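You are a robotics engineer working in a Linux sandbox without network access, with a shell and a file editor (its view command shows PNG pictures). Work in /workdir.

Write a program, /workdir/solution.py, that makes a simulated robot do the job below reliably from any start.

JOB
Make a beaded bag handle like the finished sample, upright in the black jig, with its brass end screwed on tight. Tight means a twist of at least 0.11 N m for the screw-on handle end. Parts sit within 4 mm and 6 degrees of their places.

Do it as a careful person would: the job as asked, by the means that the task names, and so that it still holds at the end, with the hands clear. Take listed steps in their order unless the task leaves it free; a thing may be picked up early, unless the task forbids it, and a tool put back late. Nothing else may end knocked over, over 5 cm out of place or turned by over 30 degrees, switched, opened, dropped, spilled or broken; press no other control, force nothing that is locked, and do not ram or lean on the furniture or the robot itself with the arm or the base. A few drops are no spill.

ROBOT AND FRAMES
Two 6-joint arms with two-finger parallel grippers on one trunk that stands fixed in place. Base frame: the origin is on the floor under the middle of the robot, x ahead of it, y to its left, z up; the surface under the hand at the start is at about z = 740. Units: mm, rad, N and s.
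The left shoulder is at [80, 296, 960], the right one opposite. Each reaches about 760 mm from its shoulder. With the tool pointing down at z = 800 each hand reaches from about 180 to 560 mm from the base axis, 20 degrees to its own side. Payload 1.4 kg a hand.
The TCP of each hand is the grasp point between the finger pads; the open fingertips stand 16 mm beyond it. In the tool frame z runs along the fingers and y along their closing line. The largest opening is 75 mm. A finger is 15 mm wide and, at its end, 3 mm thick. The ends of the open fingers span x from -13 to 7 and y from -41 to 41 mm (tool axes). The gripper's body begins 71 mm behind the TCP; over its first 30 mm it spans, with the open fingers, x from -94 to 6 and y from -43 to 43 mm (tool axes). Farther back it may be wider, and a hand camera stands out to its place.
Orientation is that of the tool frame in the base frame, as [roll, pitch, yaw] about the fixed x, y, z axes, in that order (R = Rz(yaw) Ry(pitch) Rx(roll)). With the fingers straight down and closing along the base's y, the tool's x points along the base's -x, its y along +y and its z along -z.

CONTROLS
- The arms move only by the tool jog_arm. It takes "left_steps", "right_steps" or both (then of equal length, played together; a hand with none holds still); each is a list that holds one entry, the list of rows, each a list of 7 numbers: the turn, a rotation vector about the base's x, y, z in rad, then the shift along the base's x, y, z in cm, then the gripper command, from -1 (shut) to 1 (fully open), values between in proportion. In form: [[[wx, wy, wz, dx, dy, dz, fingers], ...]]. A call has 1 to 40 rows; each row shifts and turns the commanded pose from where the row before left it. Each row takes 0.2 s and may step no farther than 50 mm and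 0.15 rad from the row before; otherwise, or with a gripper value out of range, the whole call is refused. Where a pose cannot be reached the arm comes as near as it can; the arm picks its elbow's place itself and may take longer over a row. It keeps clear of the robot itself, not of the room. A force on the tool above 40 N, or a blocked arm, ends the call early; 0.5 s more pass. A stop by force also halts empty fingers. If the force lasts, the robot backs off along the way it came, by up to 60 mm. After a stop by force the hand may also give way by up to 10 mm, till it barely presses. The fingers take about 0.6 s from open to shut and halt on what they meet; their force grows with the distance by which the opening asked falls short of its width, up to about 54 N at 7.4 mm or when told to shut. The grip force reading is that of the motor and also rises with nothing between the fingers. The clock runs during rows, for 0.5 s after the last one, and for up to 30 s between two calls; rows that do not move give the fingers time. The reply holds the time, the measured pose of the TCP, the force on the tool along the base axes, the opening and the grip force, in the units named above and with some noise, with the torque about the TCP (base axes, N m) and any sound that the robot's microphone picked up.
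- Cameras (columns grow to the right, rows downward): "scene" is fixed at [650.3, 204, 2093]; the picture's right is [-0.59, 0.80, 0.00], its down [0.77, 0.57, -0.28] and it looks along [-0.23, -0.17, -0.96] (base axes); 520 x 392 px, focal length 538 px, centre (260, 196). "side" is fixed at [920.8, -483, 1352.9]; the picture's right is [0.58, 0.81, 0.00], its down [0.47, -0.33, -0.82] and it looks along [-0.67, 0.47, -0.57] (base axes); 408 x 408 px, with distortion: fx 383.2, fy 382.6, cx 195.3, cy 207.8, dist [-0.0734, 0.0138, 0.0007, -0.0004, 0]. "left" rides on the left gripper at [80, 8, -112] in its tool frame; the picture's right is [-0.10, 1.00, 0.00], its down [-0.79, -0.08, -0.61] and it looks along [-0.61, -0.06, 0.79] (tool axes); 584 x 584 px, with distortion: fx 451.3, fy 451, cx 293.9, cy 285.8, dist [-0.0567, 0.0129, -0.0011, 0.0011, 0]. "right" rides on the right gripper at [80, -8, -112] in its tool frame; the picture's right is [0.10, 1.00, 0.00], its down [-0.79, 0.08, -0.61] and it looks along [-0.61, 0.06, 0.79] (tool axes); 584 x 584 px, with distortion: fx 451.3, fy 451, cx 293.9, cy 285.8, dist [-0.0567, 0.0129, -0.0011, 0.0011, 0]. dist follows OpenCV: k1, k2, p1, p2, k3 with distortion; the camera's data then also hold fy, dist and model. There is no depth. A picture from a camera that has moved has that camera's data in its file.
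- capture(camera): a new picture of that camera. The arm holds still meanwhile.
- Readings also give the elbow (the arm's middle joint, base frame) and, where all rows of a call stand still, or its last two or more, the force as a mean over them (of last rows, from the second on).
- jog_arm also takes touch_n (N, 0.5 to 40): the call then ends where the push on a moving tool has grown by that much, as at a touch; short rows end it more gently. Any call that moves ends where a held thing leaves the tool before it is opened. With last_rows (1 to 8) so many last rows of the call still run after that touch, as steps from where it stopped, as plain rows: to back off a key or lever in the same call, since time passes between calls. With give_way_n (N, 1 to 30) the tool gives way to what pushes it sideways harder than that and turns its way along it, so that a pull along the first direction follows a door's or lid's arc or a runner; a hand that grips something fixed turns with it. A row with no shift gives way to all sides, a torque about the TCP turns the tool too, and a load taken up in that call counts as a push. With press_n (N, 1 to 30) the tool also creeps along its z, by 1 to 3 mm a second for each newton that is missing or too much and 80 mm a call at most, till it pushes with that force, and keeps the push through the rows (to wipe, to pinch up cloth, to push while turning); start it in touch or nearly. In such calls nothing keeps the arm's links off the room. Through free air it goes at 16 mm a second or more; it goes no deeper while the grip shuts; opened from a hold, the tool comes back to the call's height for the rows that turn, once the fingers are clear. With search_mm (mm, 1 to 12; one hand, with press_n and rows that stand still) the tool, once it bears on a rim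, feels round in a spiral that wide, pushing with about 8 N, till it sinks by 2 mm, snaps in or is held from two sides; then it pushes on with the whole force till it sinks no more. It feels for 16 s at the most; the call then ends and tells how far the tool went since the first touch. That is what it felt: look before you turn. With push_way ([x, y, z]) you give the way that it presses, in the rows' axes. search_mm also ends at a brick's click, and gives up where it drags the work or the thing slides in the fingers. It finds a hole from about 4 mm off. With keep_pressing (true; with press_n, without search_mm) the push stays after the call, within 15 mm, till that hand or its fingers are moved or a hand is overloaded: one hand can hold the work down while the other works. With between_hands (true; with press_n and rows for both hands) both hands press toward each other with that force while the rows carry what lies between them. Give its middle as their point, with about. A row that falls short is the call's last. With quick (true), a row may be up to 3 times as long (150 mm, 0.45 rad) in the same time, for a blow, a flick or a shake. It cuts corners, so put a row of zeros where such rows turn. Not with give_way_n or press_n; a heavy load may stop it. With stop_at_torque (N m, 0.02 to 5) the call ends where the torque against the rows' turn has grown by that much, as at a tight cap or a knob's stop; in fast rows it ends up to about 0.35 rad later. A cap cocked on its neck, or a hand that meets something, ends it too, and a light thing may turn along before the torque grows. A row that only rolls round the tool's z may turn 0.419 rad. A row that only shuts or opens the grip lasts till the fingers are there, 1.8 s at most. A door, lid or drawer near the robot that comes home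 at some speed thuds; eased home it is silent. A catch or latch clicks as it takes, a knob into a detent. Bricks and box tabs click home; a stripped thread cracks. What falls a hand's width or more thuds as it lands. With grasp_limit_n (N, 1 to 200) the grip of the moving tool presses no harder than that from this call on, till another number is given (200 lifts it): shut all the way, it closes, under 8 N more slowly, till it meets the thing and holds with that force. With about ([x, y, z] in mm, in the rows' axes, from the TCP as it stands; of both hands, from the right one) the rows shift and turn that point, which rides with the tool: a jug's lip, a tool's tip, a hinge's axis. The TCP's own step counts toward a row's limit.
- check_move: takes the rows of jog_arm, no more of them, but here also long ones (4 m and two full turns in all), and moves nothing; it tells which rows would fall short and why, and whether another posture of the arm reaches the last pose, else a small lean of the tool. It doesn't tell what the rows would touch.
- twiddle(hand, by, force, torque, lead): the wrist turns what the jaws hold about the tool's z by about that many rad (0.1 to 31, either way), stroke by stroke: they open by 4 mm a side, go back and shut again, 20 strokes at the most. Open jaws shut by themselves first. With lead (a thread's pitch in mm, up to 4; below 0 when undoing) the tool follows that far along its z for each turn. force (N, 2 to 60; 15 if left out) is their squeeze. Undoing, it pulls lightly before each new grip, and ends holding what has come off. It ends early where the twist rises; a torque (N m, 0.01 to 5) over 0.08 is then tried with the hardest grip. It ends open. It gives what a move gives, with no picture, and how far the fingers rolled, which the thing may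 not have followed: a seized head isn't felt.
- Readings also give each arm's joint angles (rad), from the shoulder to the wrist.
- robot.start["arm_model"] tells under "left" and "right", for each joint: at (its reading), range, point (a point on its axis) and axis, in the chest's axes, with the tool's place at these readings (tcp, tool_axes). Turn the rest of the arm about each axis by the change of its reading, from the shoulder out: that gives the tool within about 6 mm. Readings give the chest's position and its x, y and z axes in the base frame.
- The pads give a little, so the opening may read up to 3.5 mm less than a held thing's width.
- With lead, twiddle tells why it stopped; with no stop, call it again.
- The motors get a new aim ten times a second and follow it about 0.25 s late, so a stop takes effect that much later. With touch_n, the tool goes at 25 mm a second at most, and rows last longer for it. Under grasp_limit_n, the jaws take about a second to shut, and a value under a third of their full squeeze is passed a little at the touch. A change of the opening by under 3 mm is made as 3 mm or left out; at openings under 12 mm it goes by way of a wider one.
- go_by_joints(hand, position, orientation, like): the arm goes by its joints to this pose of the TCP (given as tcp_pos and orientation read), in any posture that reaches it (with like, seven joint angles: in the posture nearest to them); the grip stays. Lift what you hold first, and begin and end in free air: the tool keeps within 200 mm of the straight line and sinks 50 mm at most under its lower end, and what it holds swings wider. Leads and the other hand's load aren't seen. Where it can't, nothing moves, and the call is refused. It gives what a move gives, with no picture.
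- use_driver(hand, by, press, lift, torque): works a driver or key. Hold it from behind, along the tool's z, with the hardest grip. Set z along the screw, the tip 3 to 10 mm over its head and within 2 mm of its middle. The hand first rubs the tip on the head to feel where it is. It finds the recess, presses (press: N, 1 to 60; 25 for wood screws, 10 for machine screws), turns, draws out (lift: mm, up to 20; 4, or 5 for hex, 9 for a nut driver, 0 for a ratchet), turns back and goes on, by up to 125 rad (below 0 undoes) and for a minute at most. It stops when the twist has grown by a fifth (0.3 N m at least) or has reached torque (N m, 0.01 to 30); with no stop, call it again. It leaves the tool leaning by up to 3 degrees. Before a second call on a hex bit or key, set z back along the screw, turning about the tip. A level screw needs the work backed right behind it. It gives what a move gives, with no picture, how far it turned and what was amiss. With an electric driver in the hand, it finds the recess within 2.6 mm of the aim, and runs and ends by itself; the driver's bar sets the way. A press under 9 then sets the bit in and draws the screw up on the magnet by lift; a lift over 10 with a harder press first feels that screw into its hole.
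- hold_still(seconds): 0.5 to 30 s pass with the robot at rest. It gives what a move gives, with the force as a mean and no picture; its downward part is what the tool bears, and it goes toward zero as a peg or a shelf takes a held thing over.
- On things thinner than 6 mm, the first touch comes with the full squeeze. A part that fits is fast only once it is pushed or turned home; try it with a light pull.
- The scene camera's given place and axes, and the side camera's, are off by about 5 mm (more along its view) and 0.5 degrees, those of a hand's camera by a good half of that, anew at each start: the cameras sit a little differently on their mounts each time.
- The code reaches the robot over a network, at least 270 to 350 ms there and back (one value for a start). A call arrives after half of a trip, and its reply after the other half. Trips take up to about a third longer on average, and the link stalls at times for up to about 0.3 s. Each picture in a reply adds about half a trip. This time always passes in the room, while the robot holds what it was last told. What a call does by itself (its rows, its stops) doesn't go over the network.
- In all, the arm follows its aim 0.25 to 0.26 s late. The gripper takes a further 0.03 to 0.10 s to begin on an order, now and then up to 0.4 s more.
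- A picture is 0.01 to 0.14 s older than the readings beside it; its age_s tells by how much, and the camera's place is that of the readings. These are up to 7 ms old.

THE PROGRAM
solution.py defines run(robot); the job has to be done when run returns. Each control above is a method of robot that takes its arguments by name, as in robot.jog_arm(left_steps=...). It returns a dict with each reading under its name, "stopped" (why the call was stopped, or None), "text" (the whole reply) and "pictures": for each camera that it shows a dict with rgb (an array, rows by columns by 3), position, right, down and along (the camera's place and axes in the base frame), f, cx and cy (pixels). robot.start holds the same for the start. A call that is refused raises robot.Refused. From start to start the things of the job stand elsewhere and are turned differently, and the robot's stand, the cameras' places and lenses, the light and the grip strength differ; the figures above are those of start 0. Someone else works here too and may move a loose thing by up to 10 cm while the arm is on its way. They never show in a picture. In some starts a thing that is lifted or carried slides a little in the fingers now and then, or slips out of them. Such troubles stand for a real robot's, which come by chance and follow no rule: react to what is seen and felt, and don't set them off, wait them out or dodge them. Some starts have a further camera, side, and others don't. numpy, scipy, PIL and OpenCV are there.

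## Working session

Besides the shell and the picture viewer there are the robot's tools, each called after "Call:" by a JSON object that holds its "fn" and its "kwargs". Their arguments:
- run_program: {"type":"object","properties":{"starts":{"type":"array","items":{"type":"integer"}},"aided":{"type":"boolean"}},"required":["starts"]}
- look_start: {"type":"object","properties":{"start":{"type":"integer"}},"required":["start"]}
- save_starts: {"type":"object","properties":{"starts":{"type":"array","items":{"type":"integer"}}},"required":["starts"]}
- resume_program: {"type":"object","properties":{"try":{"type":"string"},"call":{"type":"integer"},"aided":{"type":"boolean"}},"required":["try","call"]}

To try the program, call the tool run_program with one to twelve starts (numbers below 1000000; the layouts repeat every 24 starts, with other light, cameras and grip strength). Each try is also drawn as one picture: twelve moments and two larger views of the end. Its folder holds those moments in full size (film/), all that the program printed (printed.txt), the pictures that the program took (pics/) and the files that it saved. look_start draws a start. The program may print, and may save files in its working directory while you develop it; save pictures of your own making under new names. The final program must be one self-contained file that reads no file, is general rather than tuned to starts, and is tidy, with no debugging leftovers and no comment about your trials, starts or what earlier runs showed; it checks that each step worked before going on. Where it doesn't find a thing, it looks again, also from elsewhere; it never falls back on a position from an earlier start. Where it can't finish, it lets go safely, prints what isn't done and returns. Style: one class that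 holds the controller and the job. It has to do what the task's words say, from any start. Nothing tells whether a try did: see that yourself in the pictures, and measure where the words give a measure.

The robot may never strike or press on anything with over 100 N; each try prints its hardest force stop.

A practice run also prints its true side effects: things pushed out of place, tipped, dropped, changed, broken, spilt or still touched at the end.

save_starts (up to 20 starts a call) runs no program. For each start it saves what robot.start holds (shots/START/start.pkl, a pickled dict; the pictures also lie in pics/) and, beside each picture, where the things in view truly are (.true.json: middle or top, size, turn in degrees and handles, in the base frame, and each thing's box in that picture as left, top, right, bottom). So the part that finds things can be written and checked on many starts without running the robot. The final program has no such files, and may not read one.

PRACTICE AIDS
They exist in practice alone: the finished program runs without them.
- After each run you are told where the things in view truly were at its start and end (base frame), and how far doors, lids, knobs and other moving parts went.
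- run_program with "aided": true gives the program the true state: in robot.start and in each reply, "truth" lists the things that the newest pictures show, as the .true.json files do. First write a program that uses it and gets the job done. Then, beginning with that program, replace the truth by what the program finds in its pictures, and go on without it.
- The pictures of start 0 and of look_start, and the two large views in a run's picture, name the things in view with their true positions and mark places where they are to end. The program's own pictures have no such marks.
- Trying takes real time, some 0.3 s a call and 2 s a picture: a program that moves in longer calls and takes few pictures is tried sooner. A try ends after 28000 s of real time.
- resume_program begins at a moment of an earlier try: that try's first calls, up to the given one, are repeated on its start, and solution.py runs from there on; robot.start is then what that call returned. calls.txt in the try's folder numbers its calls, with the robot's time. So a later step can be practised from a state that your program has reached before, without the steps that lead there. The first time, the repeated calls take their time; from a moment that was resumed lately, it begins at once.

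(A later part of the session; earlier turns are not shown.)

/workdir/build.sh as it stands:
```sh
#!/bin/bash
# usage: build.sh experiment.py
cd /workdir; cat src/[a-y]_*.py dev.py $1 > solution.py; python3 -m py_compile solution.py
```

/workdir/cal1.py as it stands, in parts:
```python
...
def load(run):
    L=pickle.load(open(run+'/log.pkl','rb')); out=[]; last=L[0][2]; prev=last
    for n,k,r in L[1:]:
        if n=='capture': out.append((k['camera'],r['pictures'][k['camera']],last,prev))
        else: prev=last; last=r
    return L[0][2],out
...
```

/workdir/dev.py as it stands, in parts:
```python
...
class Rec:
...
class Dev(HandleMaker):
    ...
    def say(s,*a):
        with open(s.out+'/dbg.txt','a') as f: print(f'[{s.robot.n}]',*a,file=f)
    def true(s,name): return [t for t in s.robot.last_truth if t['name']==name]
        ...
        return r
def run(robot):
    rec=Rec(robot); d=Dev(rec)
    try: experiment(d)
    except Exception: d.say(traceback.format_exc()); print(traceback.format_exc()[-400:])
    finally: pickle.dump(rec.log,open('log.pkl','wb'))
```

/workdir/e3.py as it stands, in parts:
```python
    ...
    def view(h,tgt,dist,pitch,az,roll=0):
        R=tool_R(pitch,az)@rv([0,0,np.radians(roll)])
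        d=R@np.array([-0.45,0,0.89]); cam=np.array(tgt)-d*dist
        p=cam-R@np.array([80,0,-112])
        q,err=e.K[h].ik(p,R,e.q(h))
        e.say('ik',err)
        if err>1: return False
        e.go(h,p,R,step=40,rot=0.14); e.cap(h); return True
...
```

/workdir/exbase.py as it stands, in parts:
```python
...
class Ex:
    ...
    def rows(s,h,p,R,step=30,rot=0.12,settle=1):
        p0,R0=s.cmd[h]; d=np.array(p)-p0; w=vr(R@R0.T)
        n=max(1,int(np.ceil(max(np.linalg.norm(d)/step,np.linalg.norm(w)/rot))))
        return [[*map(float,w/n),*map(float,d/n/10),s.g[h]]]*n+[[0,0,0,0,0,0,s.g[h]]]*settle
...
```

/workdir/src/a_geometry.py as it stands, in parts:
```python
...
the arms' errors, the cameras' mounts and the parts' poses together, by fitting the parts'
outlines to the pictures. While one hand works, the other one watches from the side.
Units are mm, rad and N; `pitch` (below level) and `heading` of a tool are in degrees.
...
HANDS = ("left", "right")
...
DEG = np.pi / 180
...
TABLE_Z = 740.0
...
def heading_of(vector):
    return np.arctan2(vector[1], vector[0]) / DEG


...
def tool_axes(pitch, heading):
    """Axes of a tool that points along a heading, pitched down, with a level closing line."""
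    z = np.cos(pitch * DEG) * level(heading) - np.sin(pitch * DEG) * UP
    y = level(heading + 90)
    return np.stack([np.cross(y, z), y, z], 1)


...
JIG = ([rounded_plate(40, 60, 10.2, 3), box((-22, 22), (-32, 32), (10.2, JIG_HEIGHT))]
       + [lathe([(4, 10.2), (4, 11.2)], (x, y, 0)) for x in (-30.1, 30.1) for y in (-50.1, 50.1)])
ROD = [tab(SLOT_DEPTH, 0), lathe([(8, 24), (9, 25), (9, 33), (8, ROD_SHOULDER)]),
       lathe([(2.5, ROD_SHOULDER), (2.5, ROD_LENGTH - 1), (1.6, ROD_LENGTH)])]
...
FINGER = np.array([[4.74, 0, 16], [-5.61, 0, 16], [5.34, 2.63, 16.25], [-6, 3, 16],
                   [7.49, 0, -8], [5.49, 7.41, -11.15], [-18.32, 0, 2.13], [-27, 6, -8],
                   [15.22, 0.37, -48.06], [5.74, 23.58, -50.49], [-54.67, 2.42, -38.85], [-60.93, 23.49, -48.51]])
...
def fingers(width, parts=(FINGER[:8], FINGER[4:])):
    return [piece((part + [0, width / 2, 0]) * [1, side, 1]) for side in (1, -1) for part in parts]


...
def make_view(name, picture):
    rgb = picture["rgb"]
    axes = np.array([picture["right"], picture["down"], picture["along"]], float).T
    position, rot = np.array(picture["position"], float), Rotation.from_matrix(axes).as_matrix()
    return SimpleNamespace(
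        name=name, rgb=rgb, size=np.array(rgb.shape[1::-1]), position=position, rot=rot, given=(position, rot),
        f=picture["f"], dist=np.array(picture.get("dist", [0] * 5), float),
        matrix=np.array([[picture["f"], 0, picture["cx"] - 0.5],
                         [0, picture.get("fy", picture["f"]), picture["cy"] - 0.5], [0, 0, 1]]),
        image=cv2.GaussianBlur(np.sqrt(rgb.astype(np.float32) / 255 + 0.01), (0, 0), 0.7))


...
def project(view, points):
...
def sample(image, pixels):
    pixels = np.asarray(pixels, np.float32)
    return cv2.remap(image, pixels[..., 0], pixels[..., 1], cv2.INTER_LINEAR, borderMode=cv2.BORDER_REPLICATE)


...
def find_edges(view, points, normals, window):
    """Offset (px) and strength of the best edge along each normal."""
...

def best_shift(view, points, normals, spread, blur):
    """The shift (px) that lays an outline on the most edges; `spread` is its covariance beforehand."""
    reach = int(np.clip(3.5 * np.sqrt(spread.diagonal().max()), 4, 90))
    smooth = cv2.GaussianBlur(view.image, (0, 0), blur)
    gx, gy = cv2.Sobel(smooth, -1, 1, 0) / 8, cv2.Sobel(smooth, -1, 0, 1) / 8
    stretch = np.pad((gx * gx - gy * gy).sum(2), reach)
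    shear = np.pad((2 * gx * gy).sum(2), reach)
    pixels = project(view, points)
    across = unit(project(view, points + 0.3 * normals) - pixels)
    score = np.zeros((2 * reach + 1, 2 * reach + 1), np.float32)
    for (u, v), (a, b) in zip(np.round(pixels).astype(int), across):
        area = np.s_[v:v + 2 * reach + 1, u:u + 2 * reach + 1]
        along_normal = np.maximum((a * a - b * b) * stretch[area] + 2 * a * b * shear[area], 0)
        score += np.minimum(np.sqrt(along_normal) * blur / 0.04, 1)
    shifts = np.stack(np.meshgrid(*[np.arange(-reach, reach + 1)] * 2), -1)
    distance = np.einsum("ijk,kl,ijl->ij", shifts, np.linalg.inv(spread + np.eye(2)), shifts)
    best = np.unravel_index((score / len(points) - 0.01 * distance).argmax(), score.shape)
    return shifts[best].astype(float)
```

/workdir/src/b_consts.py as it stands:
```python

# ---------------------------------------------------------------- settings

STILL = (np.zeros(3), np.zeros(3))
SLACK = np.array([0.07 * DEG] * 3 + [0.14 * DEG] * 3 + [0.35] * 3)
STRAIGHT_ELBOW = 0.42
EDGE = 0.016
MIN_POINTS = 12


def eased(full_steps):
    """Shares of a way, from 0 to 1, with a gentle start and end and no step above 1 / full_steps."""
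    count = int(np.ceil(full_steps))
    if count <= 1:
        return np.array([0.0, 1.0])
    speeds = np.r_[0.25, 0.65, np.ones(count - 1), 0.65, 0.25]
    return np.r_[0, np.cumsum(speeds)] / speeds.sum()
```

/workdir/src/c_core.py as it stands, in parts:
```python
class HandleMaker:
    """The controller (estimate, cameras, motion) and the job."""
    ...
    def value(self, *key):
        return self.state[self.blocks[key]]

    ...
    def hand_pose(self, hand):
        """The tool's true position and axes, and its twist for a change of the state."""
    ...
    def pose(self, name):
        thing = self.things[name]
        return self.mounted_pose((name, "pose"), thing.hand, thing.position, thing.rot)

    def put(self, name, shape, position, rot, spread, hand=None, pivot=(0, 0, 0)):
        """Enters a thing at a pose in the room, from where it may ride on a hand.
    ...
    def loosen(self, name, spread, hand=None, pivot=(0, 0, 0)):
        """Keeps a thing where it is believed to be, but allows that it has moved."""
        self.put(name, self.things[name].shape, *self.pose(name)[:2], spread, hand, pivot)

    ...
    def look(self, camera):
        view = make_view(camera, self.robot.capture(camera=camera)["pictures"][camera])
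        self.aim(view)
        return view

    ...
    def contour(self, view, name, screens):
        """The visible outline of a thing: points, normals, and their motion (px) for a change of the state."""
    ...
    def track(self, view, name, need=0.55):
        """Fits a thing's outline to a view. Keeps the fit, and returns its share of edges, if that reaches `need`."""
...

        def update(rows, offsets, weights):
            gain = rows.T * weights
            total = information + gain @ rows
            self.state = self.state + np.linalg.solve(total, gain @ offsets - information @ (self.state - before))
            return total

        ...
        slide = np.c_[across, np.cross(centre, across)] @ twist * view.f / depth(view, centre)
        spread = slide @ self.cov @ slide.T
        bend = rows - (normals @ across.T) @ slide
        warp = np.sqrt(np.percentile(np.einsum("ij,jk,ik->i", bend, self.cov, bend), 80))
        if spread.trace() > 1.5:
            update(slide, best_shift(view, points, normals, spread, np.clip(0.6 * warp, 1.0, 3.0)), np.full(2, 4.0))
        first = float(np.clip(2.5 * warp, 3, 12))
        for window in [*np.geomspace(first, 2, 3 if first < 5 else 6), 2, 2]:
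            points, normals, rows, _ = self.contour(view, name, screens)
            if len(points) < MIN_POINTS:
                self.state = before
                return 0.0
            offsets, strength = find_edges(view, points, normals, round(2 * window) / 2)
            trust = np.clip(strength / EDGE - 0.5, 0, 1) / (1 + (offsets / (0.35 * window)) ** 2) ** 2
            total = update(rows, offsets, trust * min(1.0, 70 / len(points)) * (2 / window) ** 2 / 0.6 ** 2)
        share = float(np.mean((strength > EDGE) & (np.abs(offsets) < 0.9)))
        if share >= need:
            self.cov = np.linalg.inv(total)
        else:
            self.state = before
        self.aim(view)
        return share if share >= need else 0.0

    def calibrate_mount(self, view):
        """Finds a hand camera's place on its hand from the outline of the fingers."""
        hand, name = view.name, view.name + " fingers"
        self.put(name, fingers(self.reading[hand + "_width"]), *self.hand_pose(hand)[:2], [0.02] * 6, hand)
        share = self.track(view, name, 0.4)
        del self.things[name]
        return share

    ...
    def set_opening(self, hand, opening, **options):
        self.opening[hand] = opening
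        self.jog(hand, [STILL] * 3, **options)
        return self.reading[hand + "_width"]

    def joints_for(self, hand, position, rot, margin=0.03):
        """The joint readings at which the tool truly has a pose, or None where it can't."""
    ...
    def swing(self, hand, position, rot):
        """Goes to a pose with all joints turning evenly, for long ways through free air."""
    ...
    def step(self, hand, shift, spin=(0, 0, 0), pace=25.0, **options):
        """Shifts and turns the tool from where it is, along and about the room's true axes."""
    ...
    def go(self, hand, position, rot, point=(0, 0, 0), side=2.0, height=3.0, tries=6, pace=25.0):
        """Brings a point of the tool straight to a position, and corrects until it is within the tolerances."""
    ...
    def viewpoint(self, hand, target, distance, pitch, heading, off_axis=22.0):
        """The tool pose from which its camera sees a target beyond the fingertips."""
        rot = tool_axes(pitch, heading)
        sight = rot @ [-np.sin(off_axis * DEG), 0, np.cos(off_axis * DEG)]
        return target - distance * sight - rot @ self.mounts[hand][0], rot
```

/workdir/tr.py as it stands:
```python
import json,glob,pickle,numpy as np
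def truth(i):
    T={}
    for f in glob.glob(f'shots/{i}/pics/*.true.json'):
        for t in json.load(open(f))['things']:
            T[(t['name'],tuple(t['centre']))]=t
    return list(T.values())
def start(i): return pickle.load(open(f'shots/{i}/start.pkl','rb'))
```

```bash
cd /workdir && cat > t.py <<'E'
import pickle,types,time
src=''.join(open(f).read() for f in ['src/a_geometry.py','src/b_consts.py','src/c_core.py'])
exec(src)
np.set_printoptions(precision=2,suppress=True,linewidth=170)
def cal(self,view):
    hand, name = view.name, view.name + " fingers"
    for parts in ((FINGER[:8],), (FINGER[:8], FINGER[4:])):
        self.put(name, fingers(self.reading[hand + "_width"],parts), *self.hand_pose(hand)[:2], [0.02] * 6, hand)
        share = self.track(view, name, 0.3)
    del self.things[name]
    return share
for i in range(40):
    st=pickle.load(open(f'shots/{i}/start.pkl','rb'))
    out=[]
    for f in (HandleMaker.calibrate_mount,cal):
        s=HandleMaker(types.SimpleNamespace(start=st))
        for h in HANDS:
            r=f(s,make_view(h,st['pictures'][h])); out.append(f"{r:.2f} {s.value(h,'mount')[:3]}")
    print(i,*out,sep=' | ')
E
time python3 t.py
```

```text
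0 | 0.68 [-4.37 -0.14 -0.32] | 0.62 [ 2.64  1.61 -0.25] | 0.68 [-4.55 -0.08 -0.11] | 0.67 [ 3.25  2.01 -0.93]
1 | 0.69 [-0.81 -2.34  0.08] | 0.00 [0. 0. 0.] | 0.69 [-0.81 -2.3   0.08] | 0.39 [ 3.   -0.21  0.42]
2 | 0.69 [0.71 1.87 1.38] | 0.66 [-1.36 -1.88 -0.61] | 0.69 [0.72 1.82 1.38] | 0.66 [-1.23 -1.85 -0.73]
3 | 0.64 [-0.07  2.38  1.85] | 0.00 [0. 0. 0.] | 0.64 [-0.11  2.33  1.92] | 0.68 [ 4.84 -3.18 -4.04]
4 | 0.67 [ 1.91 -0.52  3.25] | 0.66 [ 0.19 -0.68 -1.46] | 0.68 [ 1.89 -0.59  3.31] | 0.66 [ 0.59 -0.25 -1.75]
5 | 0.67 [-0.68  0.68  1.77] | 0.68 [-1.17  2.62 -1.15] | 0.67 [-0.85  0.8   1.84] | 0.69 [-1.08  2.73 -1.2 ]
6 | 0.51 [ 0.15  1.52 -2.47] | 0.65 [ 1.68  2.66 -1.73] | 0.53 [ 0.74  1.25 -3.43] | 0.67 [ 1.94  2.67 -2.02]
7 | 0.64 [ 0.2  -0.9  -0.55] | 0.00 [0. 0. 0.] | 0.65 [ 0.36 -1.06 -0.69] | 0.00 [0. 0. 0.]
8 | 0.66 [ 0.13 -1.63 -0.59] | 0.67 [-0.7  -1.74  1.02] | 0.66 [ 0.19 -1.76 -0.59] | 0.67 [-1.15 -2.12  1.15]
9 | 0.70 [-1.    1.33 -1.2 ] | 0.00 [0. 0. 0.] | 0.67 [-0.91  1.49 -1.2 ] | 0.66 [ 5.55 -0.9  -1.33]
10 | 0.68 [-0.45 -1.49  1.83] | 0.00 [0. 0. 0.] | 0.67 [-0.58 -1.49  1.89] | 0.66 [ 3.94 -3.16 -0.89]
11 | 0.48 [-1.    1.23  0.23] | 0.67 [-1.38 -1.56  1.23] | 0.67 [-0.47  1.61 -0.83] | 0.66 [-1.43 -1.49  1.29]
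12 | 0.40 [-0.59 -1.17 -0.04] | 0.67 [-0.85 -1.27  1.13] | 0.68 [-1.84 -0.64  2.96] | 0.67 [-0.79 -1.17  1.05]
13 | 0.68 [2.46 3.04 5.03] | 0.65 [ 0.24 -0.2  -1.27] | 0.67 [2.32 3.03 5.12] | 0.64 [ 0.3  -0.24 -1.39]
14 | 0.00 [0. 0. 0.] | 0.68 [ 1.39 -0.11  2.12] | 0.57 [-2.41 -0.64  4.7 ] | 0.67 [ 1.31 -0.14  2.03]
15 | 0.41 [-1.63  0.64 -0.83] | 0.67 [-0.26 -0.87  1.  ] | 0.68 [-2.82  0.6   2.52] | 0.67 [-0.15 -0.73  1.01]
16 | 0.00 [0. 0. 0.] | 0.68 [-2.61 -2.37 -0.91] | 0.67 [-4.87  0.97  1.01] | 0.68 [-2.55 -2.21 -0.96]
17 | 0.66 [-2.42  3.69 -1.99] | 0.00 [0. 0. 0.] | 0.66 [-2.26  3.72 -2.  ] | 0.65 [ 3.26  2.08 -3.15]
18 | 0.00 [0. 0. 0.] | 0.59 [ 1.5  -4.01 -1.87] | 0.68 [-0.74 -1.03  4.37] | 0.65 [ 2.22 -3.97 -2.59]
19 | 0.00 [0. 0. 0.] | 0.68 [-1.45  0.8   1.23] | 0.39 [-1.21  2.71  4.21] | 0.67 [-1.58  0.73  1.33]
20 | 0.68 [ 2.63 -0.86 -0.48] | 0.69 [ 1.02 -1.66  1.64] | 0.68 [ 2.92 -1.04 -0.89] | 0.68 [ 0.99 -1.71  1.58]
21 | 0.50 [-2.68  0.47  0.39] | 0.68 [-0.7  -1.03  1.66] | 0.68 [-3.11  0.21  1.2 ] | 0.68 [-0.81 -1.18  1.69]
22 | 0.47 [-0.3   2.03  0.84] | 0.70 [-4.71 -1.71 -0.45] | 0.68 [-0.99  2.01  2.76] | 0.68 [-4.7  -1.66 -0.43]
23 | 0.66 [-1.97  0.79 -1.21] | 0.66 [-0.24 -0.65 -0.42] | 0.65 [-1.92  0.73 -1.38] | 0.66 [ 0.1  -0.28 -0.71]
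24 | 0.69 [-1.21  0.15  0.63] | 0.60 [-0.72 -1.73  0.48] | 0.68 [-1.44 -0.    0.89] | 0.68 [-1.28 -2.11  1.32]
25 | 0.00 [0. 0. 0.] | 0.41 [-2.63  3.56  0.3 ] | 0.00 [0. 0. 0.] | 0.68 [-3.34  3.57  2.6 ]
26 | 0.68 [-1.63 -1.09  0.37] | 0.46 [ 2.39  0.87 -1.54] | 0.68 [-1.78 -1.02  0.53] | 0.69 [ 3.37  0.33 -4.14]
27 | 0.00 [0. 0. 0.] | 0.00 [0. 0. 0.] | 0.66 [ 2.07 -0.89 -3.9 ] | 0.34 [-2.24  2.88 -0.75]
28 | 0.49 [ 0.58  2.68 -0.82] | 0.66 [ 0.09  4.21 -1.71] | 0.68 [ 1.32  2.26 -2.54] | 0.67 [ 0.21  4.06 -1.82]
29 | 0.68 [-1.45 -2.76  1.06] | 0.69 [ 0.97 -2.52  1.37] | 0.68 [-1.65 -2.45  1.35] | 0.67 [ 1.06 -2.51  1.21]
30 | 0.66 [-0.63  0.61 -0.46] | 0.65 [ 0.79  0.02 -0.84] | 0.66 [-0.63  0.62 -0.53] | 0.65 [ 0.81  0.08 -0.93]
31 | 0.66 [-1.27  2.73 -0.73] | 0.00 [0. 0. 0.] | 0.66 [-1.12  2.67 -0.79] | 0.73 [-2.03  3.66  2.46]
32 | 0.00 [0. 0. 0.] | 0.00 [0. 0. 0.] | 0.31 [ 2.17 -0.78  0.86] | 0.66 [ 4.44 -2.1  -0.2 ]
33 | 0.00 [0. 0. 0.] | 0.67 [ 1.01 -0.99  2.1 ] | 0.00 [0. 0. 0.] | 0.67 [ 0.96 -0.99  2.11]
34 | 0.00 [0. 0. 0.] | 0.67 [-0.61  2.33  2.54] | 0.66 [ 3.58  1.11 -4.04] | 0.68 [-0.8   2.17  2.87]
35 | 0.00 [0. 0. 0.] | 0.68 [-3.08 -3.67 -0.17] | 0.69 [ 0.25 -0.72  4.56] | 0.71 [-3.16 -3.53 -0.06]
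36 | 0.47 [-0.37  1.84  2.3 ] | 0.69 [-4.15  2.5  -1.45] | 0.69 [-1.09  1.94  3.64] | 0.69 [-4.21  2.59 -1.49]
37 | 0.70 [-2.71 -0.97 -1.63] | 0.47 [-3.65  1.86 -0.44] | 0.69 [-2.59 -0.93 -1.71] | 0.67 [-4.32  1.74  0.75]
38 | 0.00 [0. 0. 0.] | 0.68 [-2.19 -0.26  0.97] | 0.67 [ 2.63 -2.29 -3.36] | 0.69 [-2.28 -0.26  1.03]
39 | 0.66 [1.3  3.92 1.05] | 0.67 [-1.26  1.98  0.78] | 0.66 [1.34 3.92 1.1 ] | 0.67 [-1.28  1.94  0.79]
real	0m24.205s
user	0m35.480s
sys	0m1.276s
```

```bash
cd /workdir && python3 - <<'E'
import re
a=open('src/a_geometry.py').read()
i=a.index('def best_shift')
a=a[:i]+'''def edge_maps(view):
    """Edge strength, from 0 to 1, across each of six directions."""
    if view.edges is None:
        gx, gy = cv2.Sobel(view.image, -1, 1, 0) / 8, cv2.Sobel(view.image, -1, 0, 1) / 8
        stretch, shear = (gx * gx - gy * gy).sum(2), (2 * gx * gy).sum(2)
        size = np.hypot(stretch, shear) + 1e-9
        strength = np.sqrt(size) / (np.sqrt(size) + 0.025)
        view.edges = [(strength * np.maximum((np.cos(a) * stretch + np.sin(a) * shear) / size, 0) ** 2).astype("f")
                      for a in np.arange(6) * np.pi / 3]
    return view.edges


def search_outline(view, points, normals, spread):
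    """The twist that lays an outline on the most edges, by ever finer random search; `spread` is its covariance."""
    chosen = np.unique(np.linspace(0, len(points) - 1, 120).astype(int))
    points, normals = points[chosen], normals[chosen]
    pixels = project(view, points)
    across = project(view, points + 0.3 * normals) - pixels
    bins = np.round(np.arctan2(across[:, 1], across[:, 0]) * 6 / np.pi).astype(int) % 6
    values, vectors = np.linalg.eigh(spread)
    root = vectors * np.sqrt(np.maximum(values, 0))
    flow = np.stack([(project(view, points + 0.1 * (mode[:3] + np.cross(mode[3:], points))) - pixels) / 0.1
                     for mode in root.T]).reshape(6, -1)
    stiffness = flow @ flow.T / len(points)
    random = np.random.default_rng(0)
    blur = np.clip(np.sqrt(stiffness.trace()) / 5, 1, 7)
    trials = 1.3 * random.normal(size=(5000 if blur > 1 else 1000, 6))
    for blur in [*np.geomspace(blur, 1, 1 + int(blur ** 0.7)), 0.7]:
        disc = cv2.getStructuringElement(cv2.MORPH_ELLIPSE, (2 * int(blur / 1.5) + 1,) * 2)
        places = (pixels + (trials @ flow).reshape(len(trials), -1, 2)).astype("f")
        score = -0.004 * (trials ** 2).sum(1)
        for k in np.unique(bins):
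            wide = cv2.GaussianBlur(cv2.dilate(edge_maps(view)[k], disc), (0, 0), 0.6 * blur)
            score += sample(wide, places[:, bins == k]).sum(1) / len(points)
        best = trials[np.argsort(-score)[:25]]
        jitter = np.linalg.cholesky(np.linalg.inv(4 * np.eye(6) + stiffness / (0.6 * blur) ** 2))
        trials = np.r_[best, np.repeat(best, 60, 0) + random.normal(size=(1500, 6)) @ jitter.T]
    return root @ best[0]

'''
a=a.replace('''        image=cv2.GaussianBlur(np.sqrt(rgb.astype(np.float32) / 255 + 0.01), (0, 0), 0.7))''','''        image=cv2.GaussianBlur(np.sqrt(rgb.astype(np.float32) / 255 + 0.01), (0, 0), 0.7), edges=None)''')
open('src/a_geometry.py','w').write(a)
c=open('src/c_core.py').read()
i=c.index('        def update(rows'); j=c.index('            points, normals, rows, _ = self.contour(view, name, screens)\n            if len')
c=c[:i]+'''        spread = twist @ self.cov @ twist.T
        found = search_outline(view, points, normals, spread)
        self.state = before + self.cov @ twist.T @ np.linalg.pinv(spread, 1e-12) @ found
        for window in (4, 3, 2, 2, 2):
'''+c[j:]
c=c.replace('''            offsets, strength = find_edges(view, points, normals, round(2 * window) / 2)
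''','''            offsets, strength = find_edges(view, points, normals, window)
''').replace('''            total = update(rows, offsets, trust * min(1.0, 70 / len(points)) * (2 / window) ** 2 / 0.6 ** 2)
''','''            gain = rows.T * trust * min(1.0, 70 / len(points)) / 0.6 ** 2
            total = information + gain @ rows
            self.state = self.state + np.linalg.solve(total, gain @ offsets - information @ (self.state - before))
''')
open('src/c_core.py','w').write(c)
E
sed -i 's/for f in (HandleMaker.calibrate_mount,cal)/for f in (HandleMaker.calibrate_mount,)/' t.py; time python3 t.py | paste - -
```

```text
0 | 0.67 [-4.62 -0.03 -0.02] | 0.65 [ 3.06  1.9  -0.74]	1 | 0.69 [-0.73 -2.41  0.01] | 0.71 [-2.53  2.98  7.99]
2 | 0.69 [0.74 1.83 1.37] | 0.66 [-1.28 -1.86 -0.63]	3 | 0.64 [-0.28  2.52  1.98] | 0.70 [ 4.89 -3.18 -3.91]
4 | 0.68 [ 1.88 -0.5   3.33] | 0.65 [ 0.27 -0.63 -1.58]	5 | 0.66 [-0.9   0.78  1.99] | 0.68 [-1.21  2.59 -1.14]
6 | 0.71 [ 0.8   1.57 -4.36] | 0.66 [ 1.92  2.61 -2.03]	7 | 0.64 [ 0.32 -0.96 -0.59] | 0.60 [ 4.94 -2.14 -6.5 ]
8 | 0.66 [ 0.19 -1.7  -0.64] | 0.67 [-1.04 -2.03  1.25]	9 | 0.68 [-0.93  1.39 -1.24] | 0.66 [ 5.5  -0.99 -1.3 ]
10 | 0.67 [-0.55 -1.44  1.9 ] | 0.66 [ 3.81 -3.32 -0.78]	11 | 0.68 [-0.52  1.57 -0.79] | 0.66 [-1.51 -1.59  1.33]
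12 | 0.71 [-1.66 -0.82  2.77] | 0.68 [-0.86 -1.28  1.14]	13 | 0.67 [2.33 3.07 5.16] | 0.65 [ 0.33 -0.25 -1.35]
14 | 0.69 [-2.87 -0.22  5.47] | 0.68 [ 1.26 -0.2   2.13]	15 | 0.67 [-2.79  0.64  2.48] | 0.68 [-0.17 -0.78  0.95]
16 | 0.68 [-4.85  0.93  0.99] | 0.68 [-2.61 -2.36 -0.9 ]	17 | 0.60 [-2.74  3.48 -1.56] | 0.65 [ 3.12  2.02 -3.09]
18 | 0.68 [-0.64 -1.07  4.43] | 0.67 [ 2.29 -3.95 -2.63]	19 | 0.68 [-1.85  3.02  6.22] | 0.68 [-1.53  0.75  1.29]
20 | 0.69 [ 2.9  -0.97 -0.83] | 0.69 [ 0.99 -1.68  1.67]	21 | 0.68 [-3.06  0.1   1.02] | 0.68 [-0.73 -1.08  1.68]
22 | 0.68 [-1.07  2.07  2.76] | 0.68 [-4.72 -1.73 -0.45]	23 | 0.65 [-1.86  0.67 -1.31] | 0.66 [-0.18 -0.62 -0.49]
24 | 0.68 [-1.44  0.17  0.9 ] | 0.67 [-1.48 -1.99  1.49]	25 | 0.66 [ 7.54 -0.04 -1.72] | 0.68 [-3.35  3.59  2.61]
26 | 0.68 [-1.77 -1.05  0.52] | 0.69 [ 3.42  0.37 -4.07]	27 | 0.67 [ 1.96 -0.78 -3.75] | 0.73 [-4.38  2.96  4.33]
28 | 0.67 [ 1.28  2.13 -2.62] | 0.67 [ 0.2   4.11 -1.8 ]	29 | 0.69 [-1.71 -2.55  1.39] | 0.69 [ 0.93 -2.47  1.39]
30 | 0.66 [-0.63  0.61 -0.46] | 0.64 [ 0.8   0.03 -0.85]	31 | 0.67 [-1.25  2.75 -0.76] | 0.74 [-1.97  3.68  2.45]
32 | 0.68 [ 4.   -0.44 -4.2 ] | 0.67 [ 4.31 -2.23 -0.14]	33 | 0.67 [ 4.14  2.07 -4.71] | 0.66 [ 0.8  -1.14  2.24]
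34 | 0.67 [ 3.71  0.95 -4.03] | 0.67 [-0.85  2.17  2.81]	35 | 0.69 [ 0.26 -0.68  4.57] | 0.70 [-3.17 -3.66 -0.06]
36 | 0.67 [-1.32  1.96  3.8 ] | 0.69 [-4.17  2.48 -1.44]	37 | 0.71 [-2.67 -0.99 -1.64] | 0.68 [-4.36  1.67  0.8 ]
38 | 0.67 [ 2.41 -2.16 -3.19] | 0.70 [-2.43 -0.44  1.21]	39 | 0.67 [1.25 3.9  1.1 ] | 0.67 [-1.26  1.99  0.77]
real	0m10.506s
user	0m17.755s
sys	0m0.710s
```

```bash
cd /workdir
cat > off.py <<'E'
import pickle,types,time,glob
src=''.join(open(f).read() for f in sorted(glob.glob('/workdir/src/[a-y]_*.py')))
exec(src)
np.set_printoptions(precision=2,suppress=True,linewidth=170)
def fresh(i=0):
    st=pickle.load(open(f'/workdir/shots/{i}/start.pkl','rb'))
    return HandleMaker(types.SimpleNamespace(start=st))
E
cat > t.py <<'E'
from off import *
s=fresh()
jig=np.array([550,0,760.])
for dist in (220,280,360):
  print('dist',dist)
  for pitch in (20,30,40,50,60,70,80,90,100):
    print(pitch,[h for h in range(-120,61,15) if s.joints_for('left',*s.viewpoint('left',jig,dist,pitch,h),margin=0.08) is not None], s.viewpoint('left',jig,dist,pitch,0)[0])
E
python3 t.py
```

```text
dist 220
20 [-90, -75, -60, -45, -30, -15, 0, 15, 30] [461.89  -7.79 790.22]
30 [-90, -75, -60, -45, -30, -15, 0, 15, 30] [468.48  -7.79 805.06]
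40 [-90, -75, -60, -45, -30, -15, 0, 15, 30] [477.54  -7.79 818.54]
50 [-90, -75, -60, -45, -30, -15, 0, 15, 30] [488.81  -7.79 830.23]
60 [-90, -75, -60, -45, -30, -15, 0, 15] [501.93  -7.79 839.79]
70 [-75, -60, -45, -30, -15, 0] [516.52  -7.79 846.92]
80 [] [532.12  -7.79 851.41]
90 [] [548.27  -7.79 853.13]
100 [] [564.47  -7.79 852.02]
dist 280
20 [-90, -75, -60, -45, -30, -15, 0, 15, 30] [401.93  -7.79 788.13]
30 [-90, -75, -60, -45, -30, -15, 0, 15, 30] [409.06  -7.79 813.42]
40 [-90, -75, -60, -45, -30, -15, 0, 15, 30] [420.48  -7.79 837.08]
50 [-90, -75, -60, -45, -30, -15, 0, 15, 30] [435.83  -7.79 858.4 ]
60 [-90, -75, -60, -45, -30, -15, 0, 15] [454.65  -7.79 876.73]
70 [-75, -60, -45, -30, -15, 0] [476.37  -7.79 891.51]
80 [] [500.33  -7.79 902.3 ]
90 [] [525.79  -7.79 908.76]
100 [] [551.99  -7.79 910.7 ]
dist 360
20 [-90, -75, -60, -15, 0, 15] [321.98  -7.79 785.34]
30 [-90, -75, -60, -45, -30, -15, 0, 15] [329.84  -7.79 824.55]
40 [-90, -75, -60, -45, -30, -15, 0, 15] [344.4   -7.79 861.8 ]
50 [-90, -75, -60, -45, -30, -15, 0, 15] [365.2   -7.79 895.95]
60 [-90, -75, -60, -45, -30, -15, 0, 15] [391.61  -7.79 925.98]
70 [-75, -60, -45, -30, -15, 0] [422.84  -7.79 950.96]
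80 [] [457.93  -7.79 970.14]
90 [] [495.82  -7.79 982.94]
100 [] [535.36  -7.79 988.96]
```

```bash
cd /workdir && cat > t.py <<'E'
from off import *
from tr import truth
s=fresh()
def rodrot(h): return tool_axes(0,h)
for i in range(24):
    T=truth(i); r=[t for t in T if t['name']=='handle rod'][0]; e=[t for t in T if t['name']=='screw-on handle end'][0]
    R=rodrot(r['yaw']-90); foot=np.array(r['centre'])-107*R[:,2]
    out=[]
    for th in (20,10,0):
        ok=[]
        for ph in (-30,-20,-10,0,10,20,30):
            G=tool_axes(th,ph); g=np.array([0,0,80])-G@[0,0,6]
            a=all(s.joints_for('right',foot+R@g+[0,0,dz],R@G,margin=0.05) is not None for dz in (0,110))
            b=all(s.joints_for('right',np.array([550,0,752+dz])+g,G,margin=0.05) is not None for dz in (0,70))
            if a and b: ok.append(ph)
        out.append(ok)
    eo=[]
    for p in (45,40,35):
        eo.append([h for h in range(-60,91,15) if s.joints_for('right',np.array(e['centre'])+[0,0,12],tool_axes(p,h),margin=0.05) is not None])
    print(i,r['centre'][:2],round(r['yaw']-90)%360,out,e['centre'][:2],[(x[0],x[-1]) if x else None for x in eo])
for p in (30,35,40,45,50):
    print(p,[h for h in range(-40,121,5) if s.joints_for('right',np.array([550,0,985.]),tool_axes(p,h),margin=0.03) is not None][::1])
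E
python3 t.py
```

```text
0 [501.0, -250.0] 112 [[-30, -20, -10, 0, 10], [-30, -20, -10, 0, 10], [-30, -20, -10, 0]] [587.0, -98.0] [(-45, 90), (-45, 90), (-45, 90)]
1 [524.0, -187.0] 73 [[-30, -20, -10], [-30, -20, -10], [-30, -20, -10, 0]] [623.0, -90.0] [(-30, 75), (-30, 75), (-30, 75)]
2 [504.0, -323.0] 82 [[-30, -20, -10, 0], [-30, -20, -10, 0], [-30, -20, -10, 0]] [534.0, -148.0] [(-60, 90), (-60, 90), (-60, 90)]
3 [355.0, -190.0] 89 [[-30, -20, -10, 0, 10, 20], [-30, -20, -10, 0, 10, 20], [-30, -20, -10, 0, 10, 20]] [617.0, -140.0] [(-45, 75), (-45, 75), (-45, 75)]
4 [490.0, -231.0] 110 [[-30, -20, -10, 0, 10], [-30, -20, -10, 0, 10], [-30, -20, -10, 0, 10]] [497.0, -87.0] [(-60, 90), (-60, 90), (-60, 90)]
5 [472.0, -183.0] 105 [[-30, -20, -10, 0, 10], [-30, -20, -10, 0, 10], [-30, -20, -10, 0, 10]] [692.0, -172.0] [(-15, 45), (-30, 45), (-30, 60)]
6 [436.0, -269.0] 80 [[-30, -20, -10, 0, 10], [-30, -20, -10, 0, 10], [-30, -20, -10, 0, 10]] [544.0, -252.0] [(-60, 90), (-60, 90), (-60, 90)]
7 [519.0, -248.0] 78 [[-30, -20, -10], [-30, -20, -10, 0], [-30, -20, -10, 0]] [685.0, -175.0] [(-30, 45), (-30, 45), (-30, 60)]
8 [430.0, -295.0] 106 [[-30, -20, -10, 0, 10, 20], [-30, -20, -10, 0, 10, 20], [-30, -20, -10, 0, 10]] [695.0, -169.0] [(-15, 45), (-30, 45), (-30, 45)]
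9 [380.0, -251.0] 111 [[-30, -20, -10, 0, 10, 20, 30], [-30, -20, -10, 0, 10, 20], [-30, -20, -10, 0, 10, 20]] [509.0, -168.0] [(-60, 90), (-60, 90), (-60, 90)]
10 [424.0, -207.0] 112 [[-30, -20, -10, 0, 10, 20], [-30, -20, -10, 0, 10, 20], [-30, -20, -10, 0, 10]] [592.0, -193.0] [(-60, 90), (-60, 90), (-60, 90)]
11 [427.0, -277.0] 59 [[-30, -20, -10, 0, 10], [-30, -20, -10, 0, 10], [-30, -20, -10, 0, 10, 20]] [654.0, -227.0] [(-45, 60), (-45, 60), (-45, 60)]
12 [408.0, -266.0] 77 [[-30, -20, -10, 0, 10], [-30, -20, -10, 0, 10], [-30, -20, -10, 0, 10, 20]] [513.0, -121.0] [(-60, 90), (-60, 90), (-60, 90)]
13 [479.0, -195.0] 107 [[-30, -20, -10, 0, 10], [-30, -20, -10, 0, 10], [-30, -20, -10, 0, 10]] [647.0, -94.0] [(-30, 60), (-30, 60), (-30, 75)]
14 [369.0, -194.0] 117 [[-30, -20, -10, 0, 10, 20], [-30, -20, -10, 0, 10, 20], [-30, -20, -10, 0, 10, 20]] [553.0, -167.0] [(-60, 90), (-60, 90), (-60, 90)]
15 [467.0, -249.0] 70 [[-30, -20, -10, 0], [-30, -20, -10, 0, 10], [-30, -20, -10, 0, 10]] [660.0, -171.0] [(-30, 60), (-45, 60), (-45, 60)]
16 [515.0, -236.0] 86 [[-30, -20, -10, 0], [-30, -20, -10, 0], [-30, -20, -10, 0]] [684.0, -210.0] [(-30, 45), (-30, 45), (-45, 60)]
17 [370.0, -181.0] 103 [[-30, -20, -10, 0, 10, 20], [-30, -20, -10, 0, 10, 20], [-30, -20, -10, 0, 10, 20]] [660.0, -161.0] [(-30, 60), (-30, 60), (-45, 60)]
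18 [510.0, -277.0] 90 [[-30, -20, -10, 0], [-30, -20, -10, 0], [-30, -20, -10, 0]] [562.0, -222.0] [(-60, 90), (-60, 90), (-60, 90)]
19 [413.0, -289.0] 130 [[30], [30], []] [662.0, -126.0] [(-30, 60), (-30, 60), (-30, 60)]
20 [355.0, -181.0] 96 [[-30, -20, -10, 0, 10, 20], [-30, -20, -10, 0, 10, 20], [-30, -20, -10, 0, 10, 20]] [484.0, -184.0] [(-60, 90), (-60, 90), (-60, 90)]
21 [480.0, -301.0] 96 [[-30, -20, -10, 0, 10], [-30, -20, -10, 0, 10], [-30, -20, -10, 0, 10]] [567.0, -126.0] [(-60, 90), (-60, 90), (-60, 90)]
22 [369.0, -276.0] 108 [[-30, -20, -10, 0, 10, 20, 30], [-30, -20, -10, 0, 10, 20], [-30, -20, -10, 0, 10, 20]] [530.0, -222.0] [(-60, 90), (-60, 90), (-60, 90)]
23 [597.0, -324.0] 54 [[-30], [-30, -20], [-30, -20]] [733.0, -99.0] [None, None, (15, 15)]
30 [-25, -20, -15, -10, -5, 0, 5, 10, 15, 20, 25, 30, 35, 40, 45, 50, 55, 60, 65, 70, 75, 80, 85, 90]
35 [-20, -15, -10, -5, 0, 5, 10, 15, 20, 25, 30, 35, 40, 45, 50, 55, 60, 65, 70, 75, 80, 85]
40 [-15, -10, -5, 0, 5, 10, 15, 20, 25, 30, 35, 40, 45, 50, 55, 60, 65, 70, 75, 80]
45 [-10, -5, 0, 5, 10, 15, 20, 25, 30, 35, 40, 45, 50, 55, 60, 65, 70, 75]
50 [0, 5, 10, 15, 20, 25, 30, 35, 40, 45, 50, 55, 60]
```

```bash
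cd /workdir && cat > x2.py <<'E'
PARK={'left':(np.array([330,300,980.]),tool_axes(70,0)),'right':(np.array([330,-300,980.]),tool_axes(70,0))}
def calib(s):
    for h in HANDS:
        v=make_view(h,s.robot.start['pictures'][h]); s.calibrate_mount(v); s.say(h,s.value(h,'mount')*[1,1,1,57,57,57])
    s.put('jig',JIG,[550,0,TABLE_Z],np.eye(3),[10,10,0.1,0.05,0.05,1.5])
    jig=np.array([550,0,760.])
    s.swing('right',*PARK['right'])
    for h,sg in (('left',-1),('right',1)):
        for dist,pitch,head in ((350,68,25),(250,60,-5),(230,42,30),(250,50,75),(330,42,-10),(380,55,55)):
            s.swing(h,*s.viewpoint(h,jig,dist,pitch,sg*head)); s.track(s.look(h),'jig')
        s.say(h,s.value(h,'offset')/DEG,s.value(h,'sag')/DEG,s.value(h,'shift'),s.value(h,'mount')*[1,1,1,57,57,57])
        s.swing(h,*PARK[h])
def experiment(s):
    calib(s)
    s.look('scene')
    r=s.true('handle rod')[0]; s.say(r)
    R=tool_axes(0,r['yaw']-90); foot=np.array(r['centre'])-107*R[:,2]
    s.put('rod',ROD,foot,R,[4,4,0.7,0.7,0.7,2],pivot=(0,0,107))
    mid=np.array(r['centre'])
    hd=heading_of(mid-s.arms['right'].points[0])
    s.swing('right',*s.viewpoint('right',mid,330,68,hd)); s.track(s.look('right'),'rod')
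    s.swing('right',*s.viewpoint('right',mid,280,55,hd+45)); s.track(s.look('right'),'rod')
    s.say('rod mid',s.pose('rod')[0]+107*s.pose('rod')[1][:,2],mid)
    G=tool_axes(20,0); g=np.array([0,0,80])-G@[0,0,6]
    foot,R,_=s.pose('rod')
    s.opening['right']=30
    s.swing('right',foot+R@g+[0,0,90],R@G); s.track(s.look('right'),'rod')
    for dz in (25,0):
        foot,R,_=s.pose('rod')
        s.go('right',foot+R@g+[0,0,dz],R@G,side=1.0); s.track(s.look('right'),'rod')
    s.look('scene'); s.look('side')
    s.say('width',s.set_opening('right',0))
    s.loosen('rod',[1,1,1,1,1,1],'right',(0,0,80))
    s.track(s.look('right'),'rod')
    s.step('right',[0,0,120]); s.track(s.look('right'),'rod'); s.look('side'); s.say(s.true('handle rod'))
    p,R,_=s.pose('jig'); foot=p+[0,0,12]
    s.swing('right',foot+R@g+[0,0,90],R@G)
    s.go('right',foot+R@g+[0,0,40],R@G)
    s.look('side'); s.say(s.true('handle rod'))
    for head in (-15,-80):
        s.swing('left',*s.viewpoint('left',p+[0,0,60],260,45,head)); v=s.look('left'); s.track(v,'jig'); s.track(v,'rod')
    s.say(s.true('handle rod')); s.checkpoint('rod_hover')
E
python3 - <<'E'
d=open('/workdir/dev.py').read()
d=d.replace("def run(robot):","""    def checkpoint(s,name):
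        pickle.dump({k:v for k,v in s.__dict__.items() if k!='robot'},open(f'{s.out}/ck_{name}.pkl','wb')); s.say('CHECKPOINT',name,'call',s.robot.n)
def run(robot):""").replace("rec=Rec(robot); d=Dev(rec)","""rec=Rec(robot)
    if 'RESUME' in globals():
        d=Dev.__new__(Dev); d.__dict__.update(pickle.load(open('/workdir/runs/'+RESUME,'rb'))); d.robot=rec
    else: d=Dev(rec)""")
open('/workdir/dev.py','w').write(d)
E
./build.sh x2.py
```

```text
(no output)
```

Call:
{"fn": "run_program", "kwargs": {"starts": [9], "aided": true}}

```text
start 9: the program ran to its end; ended at 105 s after 53 calls; force stops 0; side effects: handle rod is still touched; picture: runs/009_start9/film.png
truly, at the start (base frame, mm): handle rod middle [380.0, -251.0, 766.0], turned -159.0 degrees; small round bead middle [515.0, 281.0, 759.0], turned -59.0 degrees; drum bead middle [407.0, 344.0, 757.0], turned -59.0 degrees; round bead middle [595.0, 264.0, 760.0], turned -59.0 degrees; barrel bead middle [492.0, 203.0, 760.0], turned -59.0 degrees; large round bead middle [538.0, 359.0, 763.0], turned -59.0 degrees; barrel bead middle [459.0, 375.0, 760.0], turned -59.0 degrees; round bead middle [436.0, 297.0, 760.0], turned -59.0 degrees; drum bead middle [543.0, 234.0, 757.0], turned -59.0 degrees; small round bead middle [510.0, 406.0, 759.0], turned -59.0 degrees; screw-on handle end middle [509.0, -168.0, 759.0], turned -82.0 degrees; rod rest middle [377.0, -244.0, 755.0], turned -69.0 degrees; bicone bead middle [487.0, 328.0, 760.0], turned -59.0 degrees; disc bead middle [464.0, 250.0, 755.0], turned -59.0 degrees; bead board middle [501.0, 304.0, 748.0], turned -59.0 degrees
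truly, at the end (base frame, mm): handle rod middle [553.0, 1.0, 898.0], turned 101.0 degrees; small round bead middle [515.0, 281.0, 759.0], turned -59.0 degrees; drum bead middle [407.0, 344.0, 757.0], turned -59.0 degrees; round bead middle [595.0, 264.0, 760.0], turned -59.0 degrees; barrel bead middle [492.0, 203.0, 760.0], turned -59.0 degrees; large round bead middle [538.0, 359.0, 763.0], turned -59.0 degrees; barrel bead middle [459.0, 375.0, 760.0], turned -59.0 degrees; round bead middle [436.0, 297.0, 760.0], turned -59.0 degrees; drum bead middle [543.0, 234.0, 757.0], turned -59.0 degrees; small round bead middle [510.0, 406.0, 759.0], turned -59.0 degrees; screw-on handle end middle [509.0, -168.0, 759.0], turned -82.0 degrees; disc bead middle [464.0, 250.0, 755.0], turned -59.0 degrees; bead board middle [501.0, 304.0, 748.0], turned -59.0 degrees; bicone bead middle [487.0, 328.0, 760.0], turned -59.0 degrees; sample handle middle [810.0, -130.0, 874.0], turned -90.0 degrees; rod rest middle [375.0, -245.0, 755.0], turned -69.0 degrees
```

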